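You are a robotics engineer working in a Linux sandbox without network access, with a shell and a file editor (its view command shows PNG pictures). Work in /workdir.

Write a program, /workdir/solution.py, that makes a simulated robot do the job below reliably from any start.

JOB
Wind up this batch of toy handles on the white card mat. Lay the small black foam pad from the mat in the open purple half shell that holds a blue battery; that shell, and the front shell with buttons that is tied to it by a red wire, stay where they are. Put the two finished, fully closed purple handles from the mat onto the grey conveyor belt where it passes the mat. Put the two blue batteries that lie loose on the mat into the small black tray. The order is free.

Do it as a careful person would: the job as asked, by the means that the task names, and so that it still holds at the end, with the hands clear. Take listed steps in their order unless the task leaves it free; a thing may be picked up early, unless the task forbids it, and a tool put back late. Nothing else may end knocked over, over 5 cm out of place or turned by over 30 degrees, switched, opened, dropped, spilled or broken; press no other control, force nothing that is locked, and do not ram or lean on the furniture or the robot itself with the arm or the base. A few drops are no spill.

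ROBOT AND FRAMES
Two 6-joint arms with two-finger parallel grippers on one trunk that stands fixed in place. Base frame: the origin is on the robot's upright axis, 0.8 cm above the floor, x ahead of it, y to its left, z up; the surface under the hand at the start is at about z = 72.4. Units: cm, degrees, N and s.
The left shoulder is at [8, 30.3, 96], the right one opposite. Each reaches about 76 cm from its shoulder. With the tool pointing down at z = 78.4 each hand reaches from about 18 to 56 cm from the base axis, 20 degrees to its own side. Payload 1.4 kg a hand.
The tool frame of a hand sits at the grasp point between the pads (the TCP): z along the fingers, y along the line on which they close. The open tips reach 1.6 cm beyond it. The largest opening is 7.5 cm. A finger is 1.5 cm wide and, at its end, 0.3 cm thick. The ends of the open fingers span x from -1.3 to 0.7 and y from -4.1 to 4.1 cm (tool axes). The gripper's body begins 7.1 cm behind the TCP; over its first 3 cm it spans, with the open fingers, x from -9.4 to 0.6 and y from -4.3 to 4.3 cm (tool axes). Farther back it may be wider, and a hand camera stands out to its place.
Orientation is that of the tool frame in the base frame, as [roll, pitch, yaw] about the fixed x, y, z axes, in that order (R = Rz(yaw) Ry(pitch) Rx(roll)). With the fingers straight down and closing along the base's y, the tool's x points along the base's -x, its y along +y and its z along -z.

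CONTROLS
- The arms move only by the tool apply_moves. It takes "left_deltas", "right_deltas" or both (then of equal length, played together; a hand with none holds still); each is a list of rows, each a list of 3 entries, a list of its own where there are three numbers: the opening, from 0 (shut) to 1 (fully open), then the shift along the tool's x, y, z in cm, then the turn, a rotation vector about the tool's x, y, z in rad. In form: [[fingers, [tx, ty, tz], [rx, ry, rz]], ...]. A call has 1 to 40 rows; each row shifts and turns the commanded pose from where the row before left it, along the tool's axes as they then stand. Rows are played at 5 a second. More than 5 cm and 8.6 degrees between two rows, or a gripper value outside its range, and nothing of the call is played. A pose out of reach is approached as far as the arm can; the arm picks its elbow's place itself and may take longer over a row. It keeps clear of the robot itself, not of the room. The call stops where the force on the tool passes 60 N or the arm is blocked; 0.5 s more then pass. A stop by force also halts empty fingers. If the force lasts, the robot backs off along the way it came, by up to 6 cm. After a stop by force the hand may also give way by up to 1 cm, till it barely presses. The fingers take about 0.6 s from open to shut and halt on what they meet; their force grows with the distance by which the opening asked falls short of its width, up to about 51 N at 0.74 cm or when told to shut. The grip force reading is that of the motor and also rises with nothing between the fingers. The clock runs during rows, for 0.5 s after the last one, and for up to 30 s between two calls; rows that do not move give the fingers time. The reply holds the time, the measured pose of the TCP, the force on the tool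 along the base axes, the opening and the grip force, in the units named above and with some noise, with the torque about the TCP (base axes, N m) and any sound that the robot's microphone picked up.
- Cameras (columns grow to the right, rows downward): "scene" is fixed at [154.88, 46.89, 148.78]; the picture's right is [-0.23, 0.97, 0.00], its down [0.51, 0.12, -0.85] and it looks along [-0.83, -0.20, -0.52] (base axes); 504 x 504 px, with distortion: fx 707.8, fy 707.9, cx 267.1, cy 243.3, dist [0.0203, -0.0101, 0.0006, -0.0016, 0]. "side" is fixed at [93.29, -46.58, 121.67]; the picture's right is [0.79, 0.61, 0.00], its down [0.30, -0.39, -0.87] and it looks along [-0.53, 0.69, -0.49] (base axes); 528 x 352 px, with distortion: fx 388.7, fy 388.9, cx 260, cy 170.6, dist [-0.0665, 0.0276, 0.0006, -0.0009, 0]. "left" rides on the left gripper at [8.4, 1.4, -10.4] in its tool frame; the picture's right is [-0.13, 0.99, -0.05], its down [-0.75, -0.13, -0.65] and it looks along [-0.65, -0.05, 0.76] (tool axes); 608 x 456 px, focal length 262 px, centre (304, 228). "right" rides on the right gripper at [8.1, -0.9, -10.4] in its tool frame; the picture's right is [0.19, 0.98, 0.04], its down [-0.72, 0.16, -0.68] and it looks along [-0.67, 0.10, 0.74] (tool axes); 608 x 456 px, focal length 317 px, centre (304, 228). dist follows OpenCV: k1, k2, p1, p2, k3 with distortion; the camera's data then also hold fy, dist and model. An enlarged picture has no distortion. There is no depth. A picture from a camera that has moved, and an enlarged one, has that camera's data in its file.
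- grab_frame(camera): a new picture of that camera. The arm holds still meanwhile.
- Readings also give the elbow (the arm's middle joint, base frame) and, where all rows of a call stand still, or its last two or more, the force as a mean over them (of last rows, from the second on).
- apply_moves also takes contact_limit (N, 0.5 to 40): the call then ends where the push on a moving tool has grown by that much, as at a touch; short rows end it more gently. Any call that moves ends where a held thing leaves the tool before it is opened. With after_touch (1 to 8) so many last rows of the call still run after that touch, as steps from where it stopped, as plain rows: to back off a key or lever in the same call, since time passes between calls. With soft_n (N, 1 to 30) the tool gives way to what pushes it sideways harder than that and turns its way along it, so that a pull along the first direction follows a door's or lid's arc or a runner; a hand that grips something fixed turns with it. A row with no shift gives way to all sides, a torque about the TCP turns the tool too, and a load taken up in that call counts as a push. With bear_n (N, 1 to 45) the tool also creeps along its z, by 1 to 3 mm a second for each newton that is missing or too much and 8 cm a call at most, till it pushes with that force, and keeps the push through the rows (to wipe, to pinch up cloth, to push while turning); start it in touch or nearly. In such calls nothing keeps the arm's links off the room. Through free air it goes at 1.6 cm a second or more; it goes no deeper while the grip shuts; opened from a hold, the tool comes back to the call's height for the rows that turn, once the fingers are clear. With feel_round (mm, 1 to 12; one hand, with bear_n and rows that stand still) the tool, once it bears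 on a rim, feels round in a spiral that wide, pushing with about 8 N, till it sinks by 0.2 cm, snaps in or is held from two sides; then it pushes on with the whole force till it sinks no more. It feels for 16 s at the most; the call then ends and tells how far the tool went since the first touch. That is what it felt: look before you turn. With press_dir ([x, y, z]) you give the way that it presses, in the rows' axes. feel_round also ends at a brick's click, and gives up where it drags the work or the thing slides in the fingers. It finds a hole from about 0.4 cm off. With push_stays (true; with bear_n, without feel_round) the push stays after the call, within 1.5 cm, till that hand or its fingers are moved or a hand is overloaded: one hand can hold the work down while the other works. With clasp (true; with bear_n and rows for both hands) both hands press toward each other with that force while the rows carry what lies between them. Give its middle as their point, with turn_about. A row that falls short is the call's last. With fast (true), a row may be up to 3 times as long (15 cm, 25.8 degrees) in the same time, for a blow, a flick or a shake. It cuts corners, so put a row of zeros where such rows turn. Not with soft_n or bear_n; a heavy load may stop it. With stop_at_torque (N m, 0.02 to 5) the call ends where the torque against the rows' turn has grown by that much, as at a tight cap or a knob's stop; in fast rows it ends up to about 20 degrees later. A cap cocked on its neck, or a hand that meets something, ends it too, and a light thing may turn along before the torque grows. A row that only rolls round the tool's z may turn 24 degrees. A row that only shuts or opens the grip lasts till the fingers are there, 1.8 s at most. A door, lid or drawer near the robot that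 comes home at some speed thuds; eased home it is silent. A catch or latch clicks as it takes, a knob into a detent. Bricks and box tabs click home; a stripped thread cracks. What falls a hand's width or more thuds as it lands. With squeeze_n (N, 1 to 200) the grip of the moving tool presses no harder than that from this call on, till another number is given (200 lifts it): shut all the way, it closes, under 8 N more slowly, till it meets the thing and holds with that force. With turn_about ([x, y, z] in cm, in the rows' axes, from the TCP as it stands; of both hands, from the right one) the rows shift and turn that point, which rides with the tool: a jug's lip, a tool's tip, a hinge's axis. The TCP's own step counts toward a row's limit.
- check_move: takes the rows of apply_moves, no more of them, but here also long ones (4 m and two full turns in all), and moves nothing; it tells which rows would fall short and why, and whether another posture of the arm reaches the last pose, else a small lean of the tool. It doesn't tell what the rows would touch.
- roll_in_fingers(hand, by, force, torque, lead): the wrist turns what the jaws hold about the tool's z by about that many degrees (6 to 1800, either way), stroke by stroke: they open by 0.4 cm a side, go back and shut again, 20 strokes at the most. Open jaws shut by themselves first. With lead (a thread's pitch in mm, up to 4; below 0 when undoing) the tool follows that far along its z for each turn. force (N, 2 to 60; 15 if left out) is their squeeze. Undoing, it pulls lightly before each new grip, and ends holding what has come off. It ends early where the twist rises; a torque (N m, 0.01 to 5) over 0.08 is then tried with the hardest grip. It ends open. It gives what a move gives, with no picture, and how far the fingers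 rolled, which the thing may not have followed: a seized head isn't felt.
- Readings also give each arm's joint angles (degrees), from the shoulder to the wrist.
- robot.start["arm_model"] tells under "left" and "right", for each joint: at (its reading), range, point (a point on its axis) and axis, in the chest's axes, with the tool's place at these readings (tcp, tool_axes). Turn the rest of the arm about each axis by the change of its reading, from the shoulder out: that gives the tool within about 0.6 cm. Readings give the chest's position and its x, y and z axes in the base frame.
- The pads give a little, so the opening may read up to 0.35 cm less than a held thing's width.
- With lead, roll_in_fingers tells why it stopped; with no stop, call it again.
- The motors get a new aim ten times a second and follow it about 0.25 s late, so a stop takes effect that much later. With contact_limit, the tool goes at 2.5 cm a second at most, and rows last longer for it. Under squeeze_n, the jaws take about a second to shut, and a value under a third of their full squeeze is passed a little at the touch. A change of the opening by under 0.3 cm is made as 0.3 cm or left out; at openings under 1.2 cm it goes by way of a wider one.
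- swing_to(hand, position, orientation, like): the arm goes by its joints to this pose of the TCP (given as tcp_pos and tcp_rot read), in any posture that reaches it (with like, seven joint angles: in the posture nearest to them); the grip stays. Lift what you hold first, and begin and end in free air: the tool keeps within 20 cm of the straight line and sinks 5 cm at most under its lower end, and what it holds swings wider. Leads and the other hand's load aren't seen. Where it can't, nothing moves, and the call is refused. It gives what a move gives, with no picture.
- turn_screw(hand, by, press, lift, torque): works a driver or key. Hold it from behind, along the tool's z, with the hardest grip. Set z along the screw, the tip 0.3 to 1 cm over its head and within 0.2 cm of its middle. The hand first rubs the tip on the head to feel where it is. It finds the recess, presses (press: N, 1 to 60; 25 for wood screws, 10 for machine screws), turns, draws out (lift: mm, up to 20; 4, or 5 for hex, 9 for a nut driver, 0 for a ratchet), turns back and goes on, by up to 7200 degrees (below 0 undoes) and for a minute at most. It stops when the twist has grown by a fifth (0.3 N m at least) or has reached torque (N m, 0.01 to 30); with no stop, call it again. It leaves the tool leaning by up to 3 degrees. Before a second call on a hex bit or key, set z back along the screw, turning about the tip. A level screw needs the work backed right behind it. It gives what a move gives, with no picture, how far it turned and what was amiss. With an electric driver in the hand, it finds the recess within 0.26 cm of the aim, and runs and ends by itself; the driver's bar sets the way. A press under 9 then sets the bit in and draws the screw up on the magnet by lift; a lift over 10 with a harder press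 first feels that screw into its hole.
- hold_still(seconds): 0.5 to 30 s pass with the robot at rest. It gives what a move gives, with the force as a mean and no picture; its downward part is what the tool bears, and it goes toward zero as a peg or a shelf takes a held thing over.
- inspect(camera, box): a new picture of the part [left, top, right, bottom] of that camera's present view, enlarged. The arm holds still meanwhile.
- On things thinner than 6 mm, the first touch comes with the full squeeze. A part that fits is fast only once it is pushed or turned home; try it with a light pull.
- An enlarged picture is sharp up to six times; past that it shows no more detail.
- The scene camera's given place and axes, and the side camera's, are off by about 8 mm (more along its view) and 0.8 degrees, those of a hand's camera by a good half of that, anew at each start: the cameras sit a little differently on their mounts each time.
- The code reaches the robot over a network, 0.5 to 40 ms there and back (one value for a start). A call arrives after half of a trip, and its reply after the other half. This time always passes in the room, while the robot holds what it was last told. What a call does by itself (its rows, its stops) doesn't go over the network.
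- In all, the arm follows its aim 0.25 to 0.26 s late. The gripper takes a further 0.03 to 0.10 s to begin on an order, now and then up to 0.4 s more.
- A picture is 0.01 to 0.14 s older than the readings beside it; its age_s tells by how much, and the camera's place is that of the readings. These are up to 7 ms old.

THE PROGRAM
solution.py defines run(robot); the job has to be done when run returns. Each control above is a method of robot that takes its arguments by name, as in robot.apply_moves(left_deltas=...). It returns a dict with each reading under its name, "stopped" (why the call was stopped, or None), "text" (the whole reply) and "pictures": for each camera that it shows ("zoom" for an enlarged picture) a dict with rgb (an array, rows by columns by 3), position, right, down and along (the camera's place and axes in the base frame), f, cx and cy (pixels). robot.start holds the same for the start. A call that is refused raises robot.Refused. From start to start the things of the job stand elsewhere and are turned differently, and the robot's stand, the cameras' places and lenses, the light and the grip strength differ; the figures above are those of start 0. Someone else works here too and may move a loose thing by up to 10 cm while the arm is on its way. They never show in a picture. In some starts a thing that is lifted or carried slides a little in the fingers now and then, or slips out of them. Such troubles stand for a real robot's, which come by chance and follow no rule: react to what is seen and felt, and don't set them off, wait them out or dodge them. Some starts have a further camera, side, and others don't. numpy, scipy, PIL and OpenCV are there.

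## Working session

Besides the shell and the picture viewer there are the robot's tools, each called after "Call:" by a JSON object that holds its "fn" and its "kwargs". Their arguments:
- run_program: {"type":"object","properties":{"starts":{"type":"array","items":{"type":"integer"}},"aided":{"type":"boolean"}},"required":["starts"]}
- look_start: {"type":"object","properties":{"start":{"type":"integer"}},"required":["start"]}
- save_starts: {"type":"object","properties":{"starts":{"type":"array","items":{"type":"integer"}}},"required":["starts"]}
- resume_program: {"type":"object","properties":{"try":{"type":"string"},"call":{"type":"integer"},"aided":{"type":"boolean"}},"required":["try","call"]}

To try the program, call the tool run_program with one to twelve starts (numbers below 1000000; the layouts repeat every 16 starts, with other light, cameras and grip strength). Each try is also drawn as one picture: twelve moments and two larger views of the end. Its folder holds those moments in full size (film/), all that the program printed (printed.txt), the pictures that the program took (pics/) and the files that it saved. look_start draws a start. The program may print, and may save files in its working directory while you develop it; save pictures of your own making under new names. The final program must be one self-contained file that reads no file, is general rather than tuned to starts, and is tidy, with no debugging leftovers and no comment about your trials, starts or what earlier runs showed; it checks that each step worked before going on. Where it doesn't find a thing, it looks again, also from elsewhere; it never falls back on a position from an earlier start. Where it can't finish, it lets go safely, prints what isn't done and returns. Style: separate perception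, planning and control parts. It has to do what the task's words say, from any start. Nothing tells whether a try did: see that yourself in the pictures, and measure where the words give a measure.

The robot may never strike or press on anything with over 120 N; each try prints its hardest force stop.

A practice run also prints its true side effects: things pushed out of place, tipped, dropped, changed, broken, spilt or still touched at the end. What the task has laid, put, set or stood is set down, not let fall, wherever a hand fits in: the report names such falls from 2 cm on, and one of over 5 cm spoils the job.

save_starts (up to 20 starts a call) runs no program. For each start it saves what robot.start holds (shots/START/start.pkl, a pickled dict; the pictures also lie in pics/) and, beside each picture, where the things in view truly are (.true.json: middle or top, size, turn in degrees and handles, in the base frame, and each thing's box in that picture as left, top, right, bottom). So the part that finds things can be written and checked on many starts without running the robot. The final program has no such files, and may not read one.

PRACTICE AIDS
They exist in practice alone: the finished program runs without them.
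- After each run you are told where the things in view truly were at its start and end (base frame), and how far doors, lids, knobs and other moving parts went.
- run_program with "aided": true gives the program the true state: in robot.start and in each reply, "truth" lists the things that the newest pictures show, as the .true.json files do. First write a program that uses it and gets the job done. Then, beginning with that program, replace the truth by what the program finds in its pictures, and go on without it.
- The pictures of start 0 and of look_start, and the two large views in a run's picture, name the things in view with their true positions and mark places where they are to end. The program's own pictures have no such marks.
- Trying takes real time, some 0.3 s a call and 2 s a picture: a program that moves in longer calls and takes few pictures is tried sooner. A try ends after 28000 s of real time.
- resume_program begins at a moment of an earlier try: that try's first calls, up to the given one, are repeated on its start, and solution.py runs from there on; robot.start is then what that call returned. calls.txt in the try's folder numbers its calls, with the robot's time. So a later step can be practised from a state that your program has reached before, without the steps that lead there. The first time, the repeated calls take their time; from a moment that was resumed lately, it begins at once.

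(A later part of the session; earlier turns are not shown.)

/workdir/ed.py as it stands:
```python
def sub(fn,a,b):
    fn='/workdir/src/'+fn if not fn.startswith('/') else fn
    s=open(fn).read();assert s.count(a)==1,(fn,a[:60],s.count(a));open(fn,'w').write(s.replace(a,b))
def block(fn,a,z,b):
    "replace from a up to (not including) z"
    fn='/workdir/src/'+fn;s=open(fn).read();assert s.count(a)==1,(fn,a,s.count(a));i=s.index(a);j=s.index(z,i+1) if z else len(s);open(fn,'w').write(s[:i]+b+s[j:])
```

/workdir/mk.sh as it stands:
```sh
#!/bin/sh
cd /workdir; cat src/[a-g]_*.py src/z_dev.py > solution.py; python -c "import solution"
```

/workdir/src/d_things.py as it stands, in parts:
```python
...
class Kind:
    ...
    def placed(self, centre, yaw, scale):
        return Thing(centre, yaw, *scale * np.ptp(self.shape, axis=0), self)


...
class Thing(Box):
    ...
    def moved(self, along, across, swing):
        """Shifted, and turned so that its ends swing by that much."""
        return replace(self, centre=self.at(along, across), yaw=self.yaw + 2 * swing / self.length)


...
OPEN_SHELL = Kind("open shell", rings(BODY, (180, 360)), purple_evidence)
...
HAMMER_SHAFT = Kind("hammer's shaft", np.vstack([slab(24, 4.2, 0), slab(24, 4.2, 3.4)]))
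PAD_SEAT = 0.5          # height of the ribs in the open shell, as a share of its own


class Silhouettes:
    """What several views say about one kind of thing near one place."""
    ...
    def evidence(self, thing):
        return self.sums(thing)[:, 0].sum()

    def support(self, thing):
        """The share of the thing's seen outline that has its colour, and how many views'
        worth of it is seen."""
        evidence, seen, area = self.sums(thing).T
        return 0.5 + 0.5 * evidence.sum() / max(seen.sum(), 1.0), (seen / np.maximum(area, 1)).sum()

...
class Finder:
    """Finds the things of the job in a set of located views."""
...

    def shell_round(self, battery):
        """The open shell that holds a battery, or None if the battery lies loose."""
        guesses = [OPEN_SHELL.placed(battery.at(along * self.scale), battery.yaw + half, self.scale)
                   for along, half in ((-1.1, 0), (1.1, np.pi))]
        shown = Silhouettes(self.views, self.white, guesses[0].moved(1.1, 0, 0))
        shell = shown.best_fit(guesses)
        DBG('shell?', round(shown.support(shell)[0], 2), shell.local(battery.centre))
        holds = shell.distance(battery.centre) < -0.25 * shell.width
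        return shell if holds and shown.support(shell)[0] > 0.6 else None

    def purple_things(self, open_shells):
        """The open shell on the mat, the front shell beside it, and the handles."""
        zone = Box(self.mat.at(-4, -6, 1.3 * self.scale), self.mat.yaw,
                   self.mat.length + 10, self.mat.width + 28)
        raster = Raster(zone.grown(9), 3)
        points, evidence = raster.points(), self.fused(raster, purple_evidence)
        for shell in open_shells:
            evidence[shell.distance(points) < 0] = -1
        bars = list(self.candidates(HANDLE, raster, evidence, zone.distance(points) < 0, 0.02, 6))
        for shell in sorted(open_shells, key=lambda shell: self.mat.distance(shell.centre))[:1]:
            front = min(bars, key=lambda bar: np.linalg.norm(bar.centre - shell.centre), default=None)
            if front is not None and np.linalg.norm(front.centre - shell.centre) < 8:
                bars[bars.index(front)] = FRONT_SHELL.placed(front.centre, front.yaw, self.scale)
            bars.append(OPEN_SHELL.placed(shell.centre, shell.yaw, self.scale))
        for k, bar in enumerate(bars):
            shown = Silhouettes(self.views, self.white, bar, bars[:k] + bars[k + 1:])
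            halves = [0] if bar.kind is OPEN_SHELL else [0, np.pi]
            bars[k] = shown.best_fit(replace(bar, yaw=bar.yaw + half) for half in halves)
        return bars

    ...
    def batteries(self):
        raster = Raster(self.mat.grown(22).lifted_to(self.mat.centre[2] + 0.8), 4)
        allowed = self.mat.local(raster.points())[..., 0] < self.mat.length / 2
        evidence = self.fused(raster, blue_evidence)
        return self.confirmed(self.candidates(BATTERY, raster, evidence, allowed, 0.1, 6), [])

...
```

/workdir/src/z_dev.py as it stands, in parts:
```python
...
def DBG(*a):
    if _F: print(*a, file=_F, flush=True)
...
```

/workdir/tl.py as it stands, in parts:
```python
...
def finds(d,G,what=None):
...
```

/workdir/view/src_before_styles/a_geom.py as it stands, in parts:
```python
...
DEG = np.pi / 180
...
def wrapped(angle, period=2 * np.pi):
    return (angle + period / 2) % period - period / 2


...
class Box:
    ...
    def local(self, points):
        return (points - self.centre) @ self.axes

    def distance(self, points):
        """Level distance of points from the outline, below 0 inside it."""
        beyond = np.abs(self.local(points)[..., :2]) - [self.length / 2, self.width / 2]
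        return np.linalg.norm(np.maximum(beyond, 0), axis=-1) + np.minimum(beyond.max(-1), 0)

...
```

View /workdir/runs/022_start131/film.png

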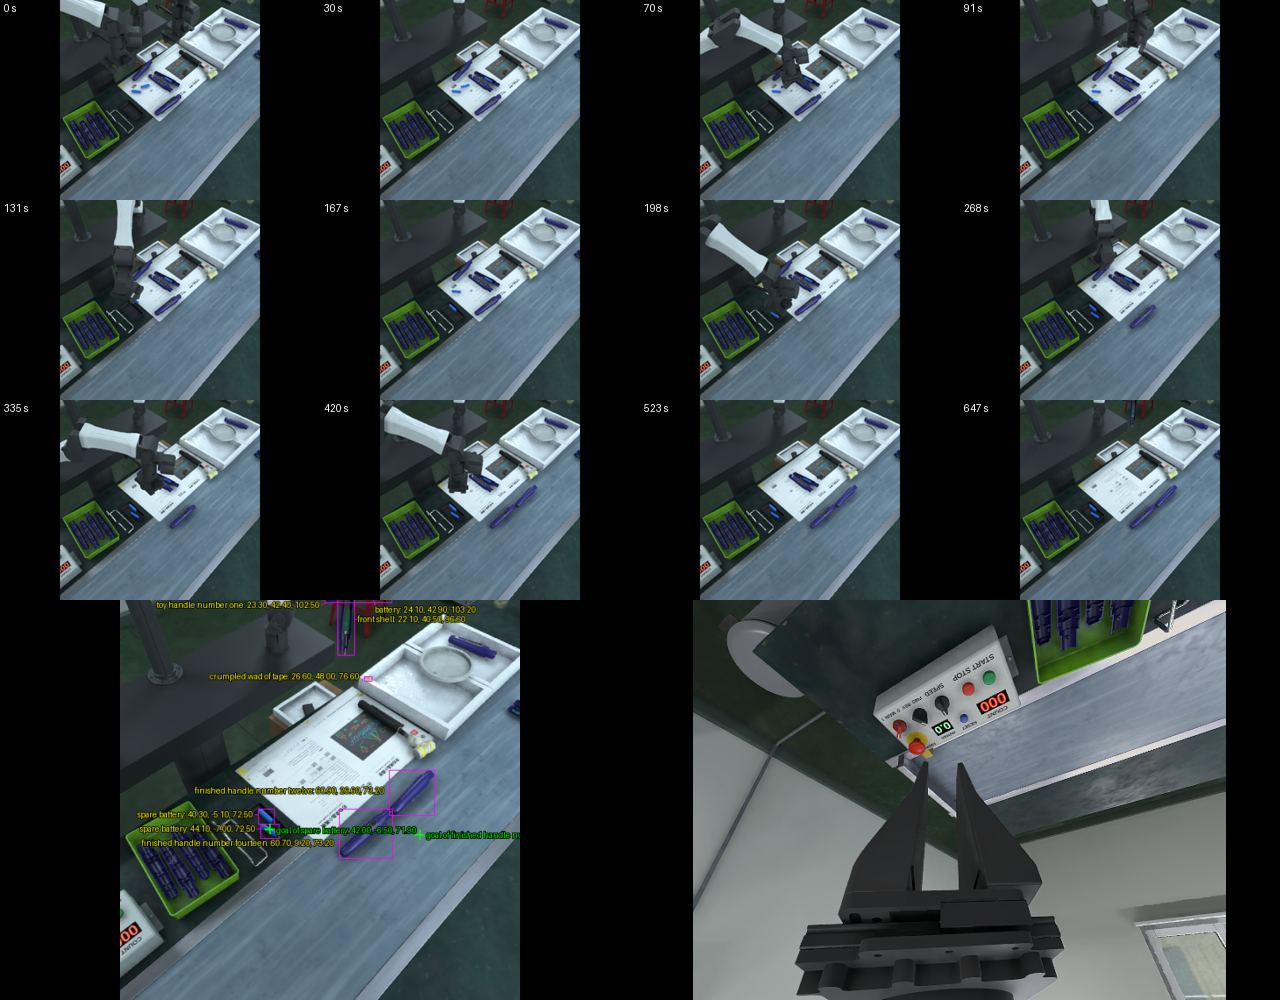

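```bash
cd /workdir && cat sh.py; cat tl.py; python sh.py runs/022_start131 315 317 325 328; grep -n "shell?" runs/022_start131/dbg.txt | awk '$2>0.5'
```

```text
import sys; from tl import *
d=glob.glob(f'runs/{sys.argv[1]}*')[0];L=calls(d);ns=[int(a) for a in sys.argv[2:]]
I=[pic(L,n)['rgb'] for n in ns];print([i.shape for i in I])
w=640 if len(I)<=4 else 426
sheet([cv2.resize(i,(w,w*i.shape[0]//i.shape[1]),interpolation=cv2.INTER_AREA) for i in I],2 if len(I)<=4 else 3,'view/s.png',ns)
import pickle, json, numpy as np, cv2, glob, os
def load(s):
    st=pickle.load(open(f'/workdir/shots/{s}/start.pkl','rb'))
    tr=json.load(open(f'/workdir/shots/{s}/pics/000_scene.true.json'))['things']
    return st,tr
def sheet(imgs,cols,fn,labels=None):
    h=max(i.shape[0] for i in imgs); w=max(i.shape[1] for i in imgs)
    rows=(len(imgs)+cols-1)//cols
    S=np.zeros((rows*h,cols*w,3),np.uint8)
    for k,i in enumerate(imgs):
        i=np.ascontiguousarray(i)
        if labels: cv2.putText(i,str(labels[k]),(4,16),0,0.6,(255,255,0),2)
        S[k//cols*h:k//cols*h+i.shape[0],k%cols*w:k%cols*w+i.shape[1]]=i
    cv2.imwrite(fn,S[...,::-1])
def alltruth(s):
    T=[]
    for k in range(s%16,64,16):
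      for f in glob.glob(f'/workdir/shots/{k}/pics/*.true.json'):
        for t in json.load(open(f))['things']:
            t.pop('box',None)
            p=np.array(t.get('centre',t.get('top')))
            if not any(u['name']==t['name'] and ('top' in u)==('top' in t) and np.linalg.norm(np.array(u.get('centre',u.get('top')))-p)<1.5 for u in T): T.append(t)
    return T
def get(T,name,top=False): return [t for t in T if t['name'].startswith(name) and ('top' in t)==top and 'button' not in t['name']]
def unpack(p):
    p=dict(p)
    if 'png' in p: p['rgb']=cv2.imdecode(p.pop('png'),1)
    return p
def loadlog(d):
    st,L=pickle.load(open(d+'/log.pkl','rb'))
    st['pictures']={c:unpack(p) for c,p in st['pictures'].items()}
    for l in L: l['pic']=unpack(l['pic'])
    return st,L
def truemat(s):
    T=alltruth(s);b=get(T,'conveyor',1)[0];k=b['size'][0]/56.3;a=np.radians(b['yaw']+90);n=np.array([np.cos(a),np.sin(a),0]);t=np.array([-n[1],n[0],0])
    m=get(T,'card mat',1)
    return (np.array(m[0]['top']) if m else np.array(b['top'])+k*(4.08*t-30.56*n+[0,0,.25])),a+np.radians(92),k
np.set_printoptions(precision=2,suppress=True,linewidth=200)
def drawbox(I,raster,b,col=(255,0,0)):
    P=raster.pixels(b.at(np.array([-1,1,1,-1])*b.length/2,np.array([-1,-1,1,1])*b.width/2))
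    cv2.polylines(I,[(P*16).round().astype(np.int32)],True,col,1,cv2.LINE_AA,4)
def u8(x): return np.ascontiguousarray(np.clip(x,0,255).astype(np.uint8))
from scipy.spatial.transform import Rotation
def tool(S,h):
    P=np.eye(4);P[:3,:3]=Rotation.from_euler('xyz',S[h+'_tcp_rot'],degrees=True).as_matrix();P[:3,3]=S[h+'_tcp_pos'];return P
def loadcal(s,G):
    c=pickle.load(open(f'/workdir/view/cal{s}.pkl','rb'))
    def up(v): return None if v is None else G['View'](v[0].astype(np.float32),v[1],v[2],np.float32(v[3]))
    mat=G['Box'](**c['mat']);tm,ty,k=truemat(s)
    def tf(p): return np.array(p)-tm+mat.centre
    return mat,c['white'],up(c['overview']),[up(v) for v in c['tiles']],[(t,h,up(v),up(z)) for t,h,v,z in c['S']],tf,k
def runtruth(s):
    fn=f'/workdir/view/truth{s}.pkl'
    if os.path.exists(fn): return pickle.load(open(fn,'rb'))
    T=alltruth(s)
    for d in glob.glob(f'/workdir/runs/00[45]_start{s}'):
      for l in pickle.load(open(d+'/log.pkl','rb'))[1]:
        for t in l['truth']:
            p=np.array(t.get('centre',t.get('top')))
            if not any(u['name']==t['name'] and ('top' in u)==('top' in t) and np.linalg.norm(np.array(u.get('centre',u.get('top')))-p)<1.5 for u in T): T.append(t)
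    pickle.dump(T,open(fn,'wb'));return T
def calls(d):
    f=open(d+'/calls.pkl','rb');L=[('start',{},pickle.load(f))]
    while True:
        try: L.append(pickle.load(f))
        except EOFError: return L
def pic(L,n,cam='zoom'): return unpack(L[n][2]['pictures'][cam])
def finds(d,G,what=None):
    import types
    f=open(d+'/finder.pkl','rb');K={k.name:k for k in vars(G).values() if isinstance(k,G.Kind)}
    def bx(b): return None if b is None else G.Box(*b[1:]) if b[0] is None else G.Thing(*b[1:],K[b[0]])
    while True:
        try: r=pickle.load(f)
        except EOFError: return
        if what and r['what']!=what: continue
        r['views']=[G.View(np.float32(cv2.imdecode(a,1)),p,l,np.float32(cv2.imdecode(u,0))) for a,p,l,u in r['views']]
        for k in ('mat','belt','thing','found'): r[k]=bx(r.get(k))
        r['things']=[bx(t) for t in r['things']]
        yield types.SimpleNamespace(**r)
23:shell? 0.87 [1.47 0.13 0.  ]
59:shell? 0.88 [1.53 0.18 0.  ]
181:shell? 0.85 [2.29 1.1  0.  ]
228:shell? 0.9 [-1.27 -0.51  0.  ]
269:shell? 0.85 [2.58 1.12 0.  ]
292:shell? 0.88 [-1.19 -0.63  0.  ]Traceback (most recent call last):
  File "/workdir/sh.py", line 2, in <module>
    d=glob.glob(f'runs/{sys.argv[1]}*')[0];L=calls(d);ns=[int(a) for a in sys.argv[2:]]
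      ~~~~~~~~~~~~~~~~~~~~~~~~~~~~~~~~~^^^
IndexError: list index out of range
```

```bash
cd /workdir && python sh.py 022 315 317 325 328; sed -n 143,186p runs/022_start131/dbg.txt | cut -c1-130 | head -24
```

```text
[(456, 608, 3), (456, 608, 3), (456, 608, 3), (456, 608, 3)]
PLAN handle left a-12>-12 b-8 span0 m6 @5.8,8.7,-15 c2.0 lift3.0 [25.33 14.47 71.39] [62.94 28.13 71.09]
  #134 l p3.0 [26.53 14.81 78.75] err [-0.08  0.13 -0.04] Fz 2.3 w 4.86 pl 0.91 sag 0.11
  #135 sight 39 slack [ 0.05 -0.21 -0.14  0.48 -0.29 -0.12]
track handle 0.99 0.87 [-0.06  0.01  0.  ] 0
  #136 l p0.8 [26.17 14.67 77.01] err [-0.11  0.02 -0.04] Fz 1.5 w 4.86 pl 0.91 sag 0.13
  #137 sight 29 slack [ 0.09 -0.16 -0.16  0.47 -0.28 -0.1 ]
track handle 0.99 0.88 [0.29 0.02 0.  ] 0
  #138 l p0.4 [26.1  14.96 76.8 ] err [ 0.01 -0.04  0.16] Fz -1.5 w 4.86 pl 0.91 sag 0.05
  #139 l p0.4 [25.93 14.9  76.15] err [-0.06 -0.04  0.01] Fz 2.0 w 4.86 pl 0.91 sag 0.04
  #140 l p0.4 [25.76 14.88 75.35] err [-0.03  0.03 -0.08] Fz 1.7 w 4.86 pl 0.91 sag 0.09
  #141 l p0.4 [25.59 14.86 74.55] err [-0.04  0.01  0.05] Fz 1.6 w 4.86 pl 0.91 sag 0.06
  #142 l p0.4 [25.42 14.84 73.75] err [-0.08  0.03 -0.03] Fz 2.2 w 4.86 pl 0.91 sag 0.07
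  #143 shut w 3.13 33.9 [25.33 14.88 73.69]
  #144 l p0.8 [25.48 14.62 76.75] err [ 0.36 -0.18  0.16] Fz -3.2 w 3.13 pl 0.89 sag -0.01
  #145 l p1.6 [37.85 19.24 76.75] err [-0.1   0.04 -0.23] Fz 0.7 w 3.13 pl 0.88 sag 0.1
  #147 l p1.6 [25.48 14.62 76.75] err [-0.13  0.05 -0.15] Fz -1.5 w 2.7 pl 0.69 sag 0.07
  #148 l p0.4 [25.35 14.66 75.65] err [-0.25  0.14  0.01] Fz 2.5 w 2.7 pl 0.63 sag 0.05
  #149 l p0.4 [25.35 14.66 74.7 ] err [-0.2   0.06  0.06] Fz 5.5 w 2.66 pl 0.63 sag 0.02
  #150 l p0.4 [25.35 14.66 73.75] err [-0.19  0.07  0.96] Fz 13.5 w 2.66 pl 0.63 sag -0.47
  #151 l p0.4 [25.35 14.66 73.75] err [-0.18  0.07  0.94] Fz 19.3 w 2.66 pl 0.63 sag -0.95
  #157 open 5.29 5.26
  #158 l p0.4 [25.41 14.68 74.75] err [-0.59 -0.03 -0.89] Fz 0.0 w 5.29 pl 0.88 sag -0.56
  #159 l p0.4 [26.39 14.86 78.75] err [ 0.75 -0.24 -0.63] Fz -3.0 w 6.3 pl 0.89 sag -0.24
  #160 l p3.0 [41.86 31.16 86.39] err [ 0.15 -0.17 -0.23] Fz 0.4 w 6.3 pl 0.89 sag -0.13
```

View /workdir/view/s.png

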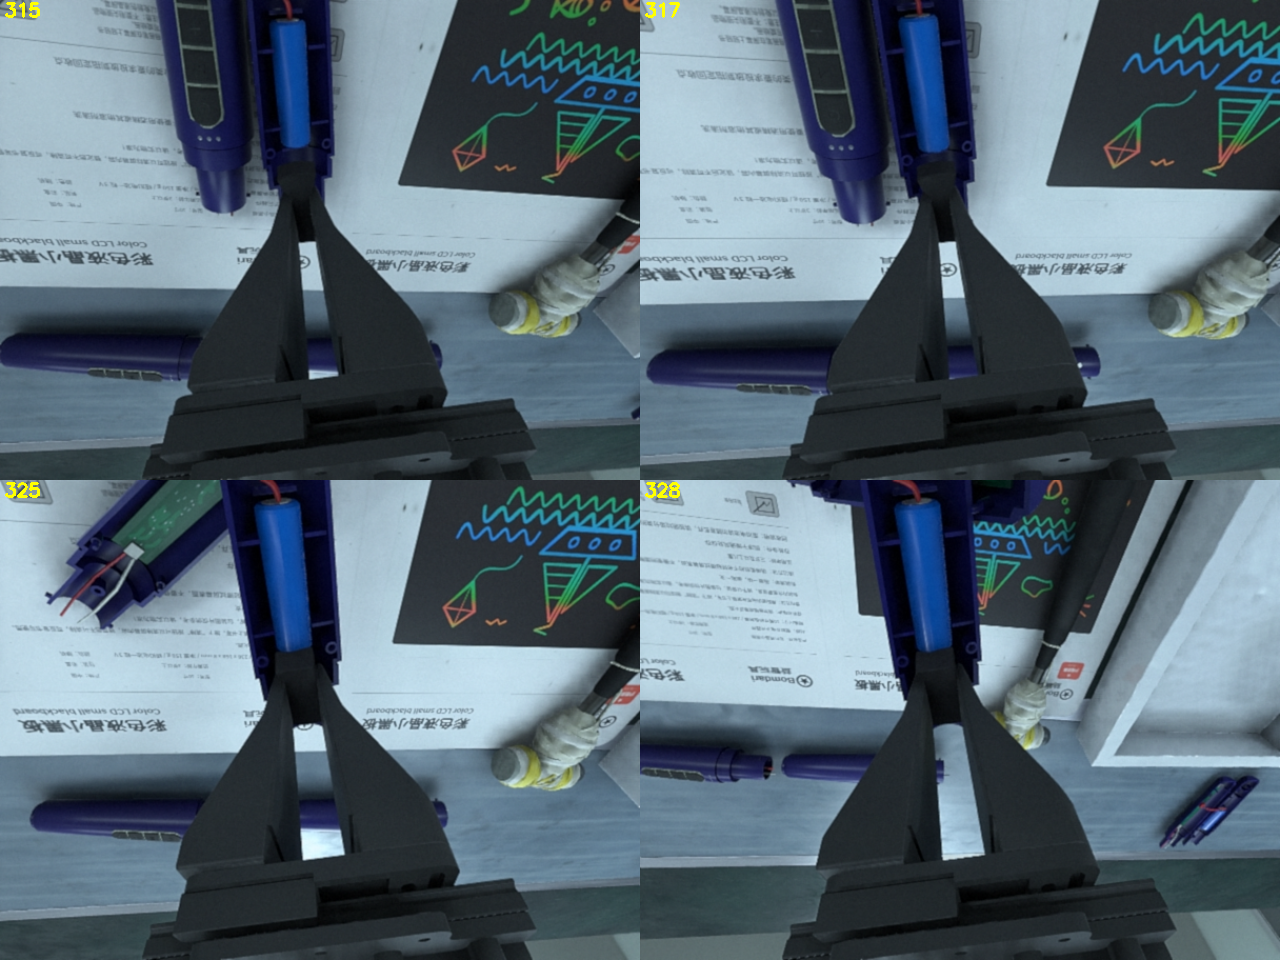

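```bash
cd /workdir
grep -H "shell?" runs/*/dbg.txt | tr -d '[]' | awk '$2>0.45{split($1,a,"/"); printf "%s %s %.1f %.1f | ", a[2],$2,$3,$4; if(++n%5==0) print ""}'; echo; ls -d runs/*/finder.pkl | wc -l; du -sh runs; df -h /workdir | tail -1
```

```text
014_start17 0.85 1.5 0.1 | 014_start17 0.76 1.5 0.1 | 014_start21 0.87 1.6 0.1 | 014_start21 0.77 1.4 0.1 | 014_start22 0.89 1.8 -0.1 | 
014_start22 0.87 1.4 -0.1 | 014_start22 0.87 1.6 -0.1 | 014_start22 0.77 1.4 -0.1 | 014_start22 0.71 1.5 -0.1 | 014_start22 0.8 1.4 -0.1 | 
014_start22 0.75 1.4 -0.1 | 014_start22 0.73 1.9 -0.2 | 014_start22 0.78 1.6 -0.1 | 014_start22 0.75 1.4 -0.1 | 014_start23 0.89 1.9 -0.1 | 
014_start23 0.89 1.5 -0.2 | 014_start23 0.89 1.8 -0.1 | 014_start23 0.87 3.6 -0.1 | 014_start23 0.8 -1.0 0.1 | 014_start23 0.88 1.6 -0.3 | 
014_start23 0.82 1.4 -0.1 | 014_start23 0.85 1.2 -0.3 | 014_start23 0.89 1.6 -0.3 | 014_start23 0.88 -0.6 0.1 | 014_start23 0.9 1.5 -0.5 | 
014_start23 0.82 1.3 -0.3 | 014_start23 0.9 1.6 -0.5 | 014_start23 0.86 1.1 -0.2 | 014_start23 0.85 1.7 -0.3 | 014_start23 0.85 1.4 -0.3 | 
014_start24 0.86 1.7 -0.1 | 014_start24 0.47 3.6 0.6 | 014_start24 0.72 2.1 -0.0 | 014_start24 0.76 1.5 0.2 | 014_start24 0.75 1.9 0.1 | 
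014_start24 0.72 1.9 0.4 | 014_start24 0.76 1.8 0.1 | 014_start24 0.77 1.8 -0.0 | 014_start24 0.72 2.0 0.3 | 014_start24 0.76 1.6 -0.0 | 
014_start24 0.76 1.4 0.1 | 014_start24 0.7 2.0 -0.1 | 014_start25 0.85 1.5 0.2 | 014_start25 0.88 1.4 0.1 | 014_start25 0.8 1.4 0.1 | 
014_start30 0.86 1.8 -0.0 | 014_start30 0.83 1.3 -0.1 | 014_start30 0.85 1.7 0.1 | 014_start30 0.75 1.8 0.0 | 014_start30 0.79 1.9 0.2 | 
014_start30 0.81 1.8 0.1 | 014_start30 0.77 1.7 0.0 | 014_start30 0.77 2.2 0.1 | 014_start30 0.77 1.6 0.0 | 014_start30 0.78 1.7 0.1 | 
014_start35 0.89 1.6 -0.1 | 014_start35 0.86 1.6 0.0 | 014_start35 0.88 1.6 0.0 | 014_start35 0.87 1.3 -0.1 | 014_start35 0.87 1.7 0.1 | 
014_start35 0.87 1.6 -0.1 | 014_start35 0.85 1.7 0.0 | 014_start35 0.88 1.5 0.1 | 014_start35 0.9 1.7 -0.1 | 014_start35 0.87 1.6 -0.0 | 
014_start35 0.85 1.8 -0.0 | 014_start35 0.87 1.6 0.0 | 014_start35 0.91 1.7 -0.1 | 014_start35 0.89 1.6 0.0 | 016_start39 0.87 2.0 -0.1 | 
016_start39 0.74 1.2 -0.1 | 017_start26 0.9 1.4 -0.1 | 017_start26 0.8 1.4 -0.1 | 017_start28 0.88 1.7 0.2 | 017_start28 0.88 2.1 0.3 | 
017_start28 0.89 1.6 0.2 | 017_start28 0.78 1.7 0.3 | 017_start31 0.88 1.9 0.3 | 017_start31 0.78 2.3 0.3 | 017_start38 0.9 1.7 -0.1 | 
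017_start38 0.74 -1.6 -1.2 | 017_start38 0.77 1.6 -0.1 | 017_start46 0.87 1.7 -0.1 | 017_start46 0.77 2.1 0.2 | 017_start51 0.9 1.4 0.0 | 
017_start51 0.86 1.4 0.1 | 017_start51 0.78 1.2 0.1 | 019_start108 0.86 2.1 -0.1 | 019_start108 0.74 1.7 -0.1 | 020_start1003 0.86 1.8 -0.2 | 
020_start1003 0.47 1.1 -2.0 | 020_start1003 0.71 2.2 -0.1 | 020_start1003 0.77 2.0 0.0 | 020_start2517 0.87 1.6 0.0 | 020_start2517 0.72 1.4 0.0 | 
020_start40961 0.89 1.4 -0.0 | 020_start40961 0.5 -0.6 -1.9 | 020_start40961 0.72 1.7 -0.1 | 020_start777777 0.87 1.4 0.1 | 020_start777777 0.69 1.4 0.1 | 
021_start114 0.89 1.6 -0.0 | 021_start114 0.87 1.5 0.1 | 021_start114 0.87 1.7 0.0 | 021_start114 0.9 1.4 0.0 | 021_start114 0.9 1.6 0.1 | 
021_start114 0.9 1.5 0.0 | 021_start114 0.82 1.5 -0.0 | 021_start115 0.88 1.6 -0.0 | 021_start115 0.87 1.7 -0.0 | 021_start115 0.87 1.3 -0.0 | 
021_start115 0.89 1.5 -0.0 | 021_start115 0.87 1.4 0.1 | 021_start115 0.86 1.4 -0.0 | 021_start115 0.88 1.5 0.1 | 021_start115 0.73 1.3 0.0 | 
021_start115 0.8 1.4 0.1 | 021_start115 0.79 1.3 0.1 | 021_start115 0.75 1.4 0.0 | 022_start131 0.87 1.5 0.1 | 022_start131 0.88 1.5 0.2 | 
022_start131 0.85 2.3 1.1 | 022_start131 0.9 -1.3 -0.5 | 022_start131 0.85 2.6 1.1 | 022_start131 0.88 -1.2 -0.6 | 
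29
4.3G	runs
/dev/vda        252G  6.4G   75G   8% /
```

```bash
cd /workdir && cp -r src view/src_before_shellfix && python - <<'E'
from ed import *
block('d_things.py','    def shell_round(self, battery):','    def purple_things','''    def shell_round(self, battery):
        """The open shell that holds a battery, or None if the battery lies loose."""
        centred = OPEN_SHELL.placed(battery.centre, battery.yaw, self.scale)
        shown = Silhouettes(self.views, self.white, centred)
        shell = max((replace(centred, yaw=battery.yaw + half + skew).moved(-BATTERY_SEAT * centred.length, 0, 0)
                     for half, skew in product([0, np.pi], np.arange(-8, 9) * DEG)), key=shown.evidence)
        DBG('shell?', round(shown.support(shell)[0], 2), round(wrapped(shell.yaw - battery.yaw, np.pi) / DEG), round(shown.evidence(shell) - shown.evidence(shell.moved(2 * BATTERY_SEAT * shell.length, 0, np.pi * shell.length / 2))))
        return shell if shown.support(shell)[0] > 0.55 else None

''')
sub('d_things.py','''PAD_SEAT = 0.5          # height of the ribs in the open shell, as a share of its own
''','''PAD_SEAT = 0.5          # height of the ribs in the open shell, as a share of its own
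BATTERY_SEAT = 0.09     # from the open shell's middle towards its neck, as a share of its length
''')
E
./mk.sh
cat > t42.py <<'E'
# shell finding over all recorded surveys
import sys; from tl import *; import solution as G
out=[]
G.DBG=lambda *a: out.append(a) if a[0]=='shell?' else None
for d in sorted(sum((glob.glob(f'runs/{p}*') for p in sys.argv[1:]),[])):
    if not os.path.exists(d+'/finder.pkl'): continue
    ref=None;o=[]
    for r in finds(d,G,'layout'):
        out.clear();F=G.Finder(r,r.views)
        cells={b:F.shell_round(b) for b in F.batteries()}
        T=F.purple_things([s for s in cells.values() if s])
        sh=[t for t in T if t.kind is G.OPEN_SHELL];fr=[t for t in T if t.kind is G.FRONT_SHELL]
        sc=sorted(out,key=lambda a:-a[1])
        if not sh: o.append(f'NONE {sc[:1]}');continue
        b=min(cells,key=lambda b:sh[0].distance(b.centre));l=sh[0].local(b.centre)
        ref=ref or sh[0];e=ref.local(sh[0].centre)
        o.append(f"{sc[0][1]}/{sc[1][1] if len(sc)>1 else 0} s{sc[0][2]} d{sc[0][3]} b{l[0]:.1f},{l[1]:.1f} e{e[0]:.1f},{e[1]:.1f},{G.wrapped(sh[0].yaw-ref.yaw)/G.DEG:.0f}"+('' if fr else ' NOFRONT')+f" h{sum(t.kind is G.HANDLE for t in T)}")
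    print(d[5:],' | '.join(o),flush=True)
E
export OMP_NUM_THREADS=1 OPENBLAS_NUM_THREADS=1; (python t42.py 014_start2[234] 014_start30 016 > view/a.txt 2>&1 &  python t42.py 017 019 020 021 022 > view/b.txt 2>&1; wait); cat view/a.txt view/b.txt
```

```text
014_start22 0.87/0.09 s2 d106 b1.4,-0.2 e0.0,0.0,0 h2 | 0.87/0.2 s-2 d109 b1.6,-0.2 e-0.2,-0.0,0 h2 | 0.87/0.23 s3 d115 b1.5,-0.1 e-0.2,-0.0,0 h2 | 0.77/0.23 s-1 d98 b1.4,-0.1 e-0.1,0.0,-0 h2 | 0.69/0.21 s2 d103 b1.6,-0.1 e-0.0,0.1,-0 h2 | 0.78/0.23 s-2 d93 b1.4,-0.1 e-0.1,0.0,-0 h2 | 0.75/0.21 s0 d84 b1.6,-0.1 e-0.2,0.0,-0 h2 | 0.7/0.23 s1 d96 b1.8,-0.2 e-0.4,0.0,0 h2 | 0.78/0.23 s-2 d95 b1.5,-0.1 e-0.0,0.0,-0 h2 | 0.75/0.23 s2 d99 b1.6,-0.2 e-0.1,0.0,-0 h2
014_start23 0.84/0.35 s1 d114 b1.9,-0.2 e0.0,0.0,0 h2 | 0.87/0.18 s-2 d86 b1.6,-0.2 e0.5,-0.0,-0 h2 | 0.87/0.21 s0 d98 b1.9,-0.2 e0.1,0.0,-0 h2 | 0.86/0.19 s4 d47 b1.8,-0.3 e19.9,2.2,21 h2 | 0.74/0.15 s4 d18 b1.0,-0.3 e20.7,2.5,32 h2 | 0.82/0.18 s3 d60 b1.4,-0.3 e20.4,2.2,33 h2 | 0.77/0.2 s2 d55 b1.5,-0.1 e20.4,2.1,32 h2 | 0.77/0.15 s5 d37 b1.2,-0.3 e20.5,2.3,32 h2 | 0.76/0.15 s2 d57 b1.4,-0.3 e20.3,2.2,32 h2 | 0.79/0.16 s4 d39 b1.2,-0.3 e20.6,2.4,33 h2 | 0.82/0.14 s5 d21 b1.6,-0.5 e20.1,2.1,33 h2 | 0.77/0.16 s3 d23 b1.4,-0.3 e20.5,2.3,33 h2 | 0.77/0.21 s2 d35 b1.3,-0.5 e20.5,2.3,33 h2 | 0.8/0.13 s3 d31 b1.0,-0.3 e20.6,2.4,33 h2 | 0.76/0.17 s8 d41 b1.2,-0.3 e20.4,2.3,33 h2 | 0.78/0.16 s3 d68 b1.6,-0.3 e20.1,2.1,33 h2
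014_start24 0.83/0.37 s1 d134 b1.8,-0.1 e0.0,0.0,0 h2 | 0.7/0.19 s-3 d101 b1.6,-0.0 e0.4,0.0,-0 h2 | 0.72/0.16 s2 d92 b1.4,0.0 e0.3,0.0,0 h2 | 0.74/0.19 s2 d86 b1.6,-0.1 e0.3,-0.0,-0 h2 | 0.65/0.19 s-4 d85 b1.7,0.2 e0.3,0.0,-0 h2 | 0.75/0.22 s3 d83 b1.6,0.0 e0.4,-0.0,0 h2 | 0.72/0.22 s2 d102 b1.6,-0.0 e0.2,0.0,0 h2 | 0.65/0.17 s-6 d89 b1.8,0.2 e0.2,0.0,-0 h2 | 0.73/0.21 s3 d101 b1.7,-0.1 e0.1,-0.0,0 h2 | 0.72/0.16 s2 d94 b1.5,0.0 e0.3,0.0,-0 h2 | 0.67/0.19 s5 d98 b1.6,-0.2 e0.2,0.0,-0 h2
014_start30 0.84/0.24 s-3 d144 b1.8,-0.0 e0.0,0.0,0 h2 | 0.82/0.24 s0 d108 b1.5,-0.1 e0.3,0.0,0 h2 | 0.81/0.23 s-1 d128 b2.1,0.1 e-0.2,0.0,-0 h2 | 0.76/0.1 s1 d89 b1.8,0.0 e0.3,-0.0,0 h2 | 0.71/0.08 s-6 d111 b2.0,0.2 e0.1,0.0,0 h2 | 0.76/0.09 s0 d98 b1.8,0.1 e0.2,-0.0,0 h2 | 0.74/0.09 s-2 d115 b1.9,-0.0 e-0.1,0.0,0 h2 | 0.73/0.11 s1 d99 b2.2,0.1 e-0.0,0.0,0 h2 | 0.75/0.09 s2 d118 b1.8,0.0 e0.2,-0.0,0 h2 | 0.75/0.09 s-2 d108 b1.7,0.0 e0.2,0.0,0 h2
016_start39 0.84/0.33 s0 d103 b1.9,-0.1 e0.0,0.0,0 h2 | 0.72/0.26 s2 d27 b1.5,-0.2 e0.3,-0.0,-0 h2
017_start26 0.88/0.21 s0 d109 b1.4,-0.2 e0.0,0.0,0 h2 | 0.78/0.26 s0 d93 b1.7,-0.1 e-0.2,-0.0,0 h2
017_start28 0.81/0.15 s-2 d121 b1.7,0.1 e0.0,0.0,0 h2 | 0.79/0.14 s-7 d108 b2.1,0.3 e-0.1,-0.0,0 h2 | 0.81/0.25 s1 d105 b1.6,0.2 e0.1,0.0,-0 h2 | 0.74/0.2 s-1 d108 b1.7,0.2 e0.1,-0.1,0 h2
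017_start31 0.8/0.3 s-1 d142 b1.8,0.3 e0.0,0.0,0 h2 | 0.69/0.2 s-1 d115 b1.9,0.3 e0.0,-0.0,0 h2
017_start38 0.86/0.09 s1 d89 b1.5,-0.2 e0.0,0.0,0 h2 | 0.65/0.22 s2 d87 b1.5,-0.3 e-0.0,-0.0,0 h2 | 0.74/0.21 s2 d114 b1.5,-0.2 e-0.1,-0.0,0 h2
017_start46 0.83/0.29 s-3 d148 b2.0,-0.1 e0.0,0.0,0 h2 | 0.73/0.23 s-4 d116 b1.8,0.2 e0.3,-0.0,0 h2
017_start51 0.86/0.28 s0 d106 b1.4,0.0 e0.0,0.0,0 h2 | 0.82/0.19 s-1 d95 b1.4,0.1 e0.1,-0.0,-0 h2 | 0.75/0.16 s1 d81 b1.2,0.1 e0.1,0.0,-1 h2
019_start108 0.83/0.15 s-1 d169 b1.8,-0.1 e0.0,0.0,0 h2 | 0.72/0.24 s0 d135 b1.7,-0.1 e0.1,0.0,0 h2
020_start1003 0.83/0.35 s2 d123 b1.8,-0.2 e0.0,0.0,0 h2 | 0.66/0.27 s3 d113 b1.9,-0.2 e0.0,-0.0,0 h2 | 0.74/0.26 s-2 d101 b1.7,-0.0 e-0.0,0.0,0 h2
020_start2517 0.86/0.35 s0 d112 b1.4,-0.0 e0.0,0.0,0 h2 | 0.71/0.25 s1 d82 b1.5,0.0 e-0.0,0.0,-0 h2
020_start40961 0.86/0.35 s-1 d117 b1.6,-0.1 e0.0,0.0,0 h2 | 0.7/0.24 s1 d88 b1.8,-0.0 e-0.2,-0.0,-0 h2
020_start777777 0.86/0.36 s-2 d112 b1.4,0.1 e0.0,0.0,0 h2 | 0.68/0.23 s-2 d73 b1.3,0.1 e0.2,-0.0,0 h2
021_start114 0.89/0.16 s1 d114 b1.8,-0.0 e0.0,0.0,0 h2 | 0.87/0.18 s0 d111 b1.5,0.0 e0.2,-0.0,0 h2 | 0.88/0.16 s1 d103 b1.4,-0.0 e0.3,-0.0,0 h2 | 0.9/0.16 s-1 d119 b1.4,-0.0 e0.3,-0.0,0 h2 | 0.88/0.12 s0 d116 b1.5,0.1 e0.3,0.0,0 h2 | 0.9/0.16 s1 d125 b1.6,-0.0 e0.2,0.0,0 h2 | 0.81/0.26 s-2 d91 b1.4,-0.0 e0.3,0.0,1 h2
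021_start115 0.86/0.25 s-3 d120 b1.7,-0.0 e0.0,0.0,0 h2 | 0.86/0.27 s-1 d113 b1.6,-0.0 e0.1,-0.0,0 h2 | 0.87/0.27 s2 d103 b1.4,-0.0 e0.3,0.0,-0 h2 | 0.88/0.13 s-3 d112 b1.6,-0.1 e0.1,-0.0,0 h2 | 0.86/0.12 s-5 d114 b1.5,0.1 e0.1,-0.0,-0 h2 | 0.89/0.14 s-4 d109 b1.5,-0.0 e0.1,-0.0,0 h2 | 0.91/0.12 s-1 d98 b1.5,0.1 e0.2,-0.0,-0 h2 | 0.72/0.12 s-2 d104 b1.4,0.0 e0.3,0.0,-0 h2 | 0.78/0.13 s-1 d96 b1.3,0.0 e0.3,0.0,-0 h2 | 0.78/0.11 s-2 d85 b1.3,0.1 e0.4,0.0,-0 h2 | 0.76/0.27 s-1 d91 b1.4,0.0 e0.4,0.0,-0 h2
022_start131 0.82/0.27 s0 d91 b1.4,0.1 e0.0,0.0,0 h2 | 0.81/0.14 s1 d98 b1.6,0.2 e0.0,0.0,-0 h2 | 0.74/0.22 s4 d83 b1.4,0.4 e-0.2,-0.7,3 h2 | 0.85/0.22 s1 d90 b1.4,0.2 e-0.2,-0.6,2 h2 | 0.78/0.2 s1 d101 b1.8,0.3 e-0.4,-0.7,2 h2 | 0.8/0.24 s6 d94 b1.5,0.4 e-0.2,-0.7,3 h2 | NONE [('shell?', np.float64(0.2), -8, 10)] | NONE [('shell?', np.float64(0.21), -8, 4)]
```

```bash
cd /workdir && grep -H " open " runs/01[4-9]*/dbg.txt runs/02*/dbg.txt | grep -v track | awk '{d=$4-$5; printf "%.2f %s %s %s\n", d,$4,$2,$1}' | sort -n | awk '{a[NR]=$0} END{print NR; for(i=1;i<=3;i++) print a[i]; print a[int(NR/2)]; for(i=NR-9;i<=NR;i++) print a[i]}'; echo; sed -n 66,90p runs/022_start131/dbg.txt | cut -c1-120
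```

```text
114
-0.06 1.88 #64 runs/016_start39/dbg.txt:
-0.06 5.27 #205 runs/022_start131/dbg.txt:
-0.05 1.87 #129 runs/017_start31/dbg.txt:
0.00 1.92 #65 runs/017_start31/dbg.txt:
0.05 4.92 #157 runs/017_start28/dbg.txt:
0.06 1.77 #143 runs/020_start777777/dbg.txt:
0.06 1.88 #44 runs/017_start31/dbg.txt:
0.06 5.72 #117 runs/020_start1003/dbg.txt:
0.07 1.97 #132 runs/016_start39/dbg.txt:
0.07 4.95 #117 runs/017_start46/dbg.txt:
0.08 4.98 #152 runs/014_start23/dbg.txt:
0.11 1.83 #129 runs/017_start26/dbg.txt:
0.12 2.08 #293 runs/021_start114/dbg.txt:
0.52 1.71 #322 runs/022_start131/dbg.txt:

PLAN battery left a0>0 b-8 span2.0 m16 @-1.5,0.9,0 c7.1 lift3.0 [37.24 -2.36 71.39] [39.02 -5.68 71.49]
  #66 l p3.0 [37.18 -2.21 78.18] err [-0.01 -0.06  0.43] Fz 1.4 w 6.59 pl 0.76 sag 0.05
  #67 sight 0 slack [0. 0. 0. 0. 0. 0.]
track battery 0.97 0.98 [ 0.2  -0.02  0.  ] 3
  #68 l p0.8 [37.37 -2.16 75.2 ] err [-0.12  0.06  0.02] Fz 1.7 w 6.59 pl 0.76 sag 0.04
  #69 sight 0 slack [ 0.  0.  0.  0.  0. -0.]
track battery 0.96 0.98 [0.11 0.04 0.  ] -3
  #70 l p0.4 [37.46 -2.08 75.05] err [-0.07 -0.05 -0.05] Fz -0.7 w 6.59 pl 0.76 sag 0.06
  #71 l p0.4 [37.42 -2.1  74.09] err [ 0.05 -0.1   0.16] Fz 1.4 w 6.59 pl 0.79 sag -0.0
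  #72 l p0.4 [37.46 -2.08 73.18] err [-0.07 -0.01  0.23] Fz 2.7 w 6.59 pl 0.79 sag -0.12
  #73 shut w 4.64 15.1 [37.65 -2.04 73.38]
  #74 l p0.8 [37.18 -2.21 76.18] err [-0.03  0.03 -0.39] Fz -1.6 w 4.64 pl 0.89 sag 0.04
  #75 l p1.6 [39.01 -5.53 76.18] err [ 0.05  0.11 -0.01] Fz 0.4 w 4.64 pl 0.91 sag 0.06
  #76 sight 0 slack [0. 0. 0. 0. 0. 0.]
track tray 0.76 0.91 [1.2  0.09 0.  ]
  #77 l p0.8 [40.27 -5.33 75.28] err [ 0.01 -0.08 -0.13] Fz 1.2 w 4.64 pl 0.91 sag 0.12
  #78 sight 0 slack [0. 0. 0. 0. 0. 0.]
  #79 l p0.4 [40.27 -5.37 74.21] err [-0.18  0.07 -0.12] Fz 1.2 w 4.64 pl 0.91 sag 0.17
  #80 l p0.4 [40.27 -5.33 73.28] err [-0.17  0.2   0.27] Fz 3.7 w 4.64 pl 0.91 sag 0.04
  #81 l p0.4 [40.27 -5.33 73.28] err [-0.17  0.11  0.28] Fz 4.5 w 4.64 pl 0.91 sag -0.11
  #83 open 5.54 5.54
  #84 l p0.4 [40.27 -5.33 74.28] err [-0.03 -0.12 -0.3 ] Fz -0.2 w 5.54 pl 0.95 sag 0.03
  #85 l p0.4 [40.27 -5.33 78.28] err [ 0.26 -0.16  0.13] Fz -2.5 w 5.54 pl 0.95 sag -0.03
  #86 sight 0 slack [ 0.  0.  0.  0.  0. -0.]
track battery 0.98 1.0 [-0.1   0.16  0.  ] 2
```

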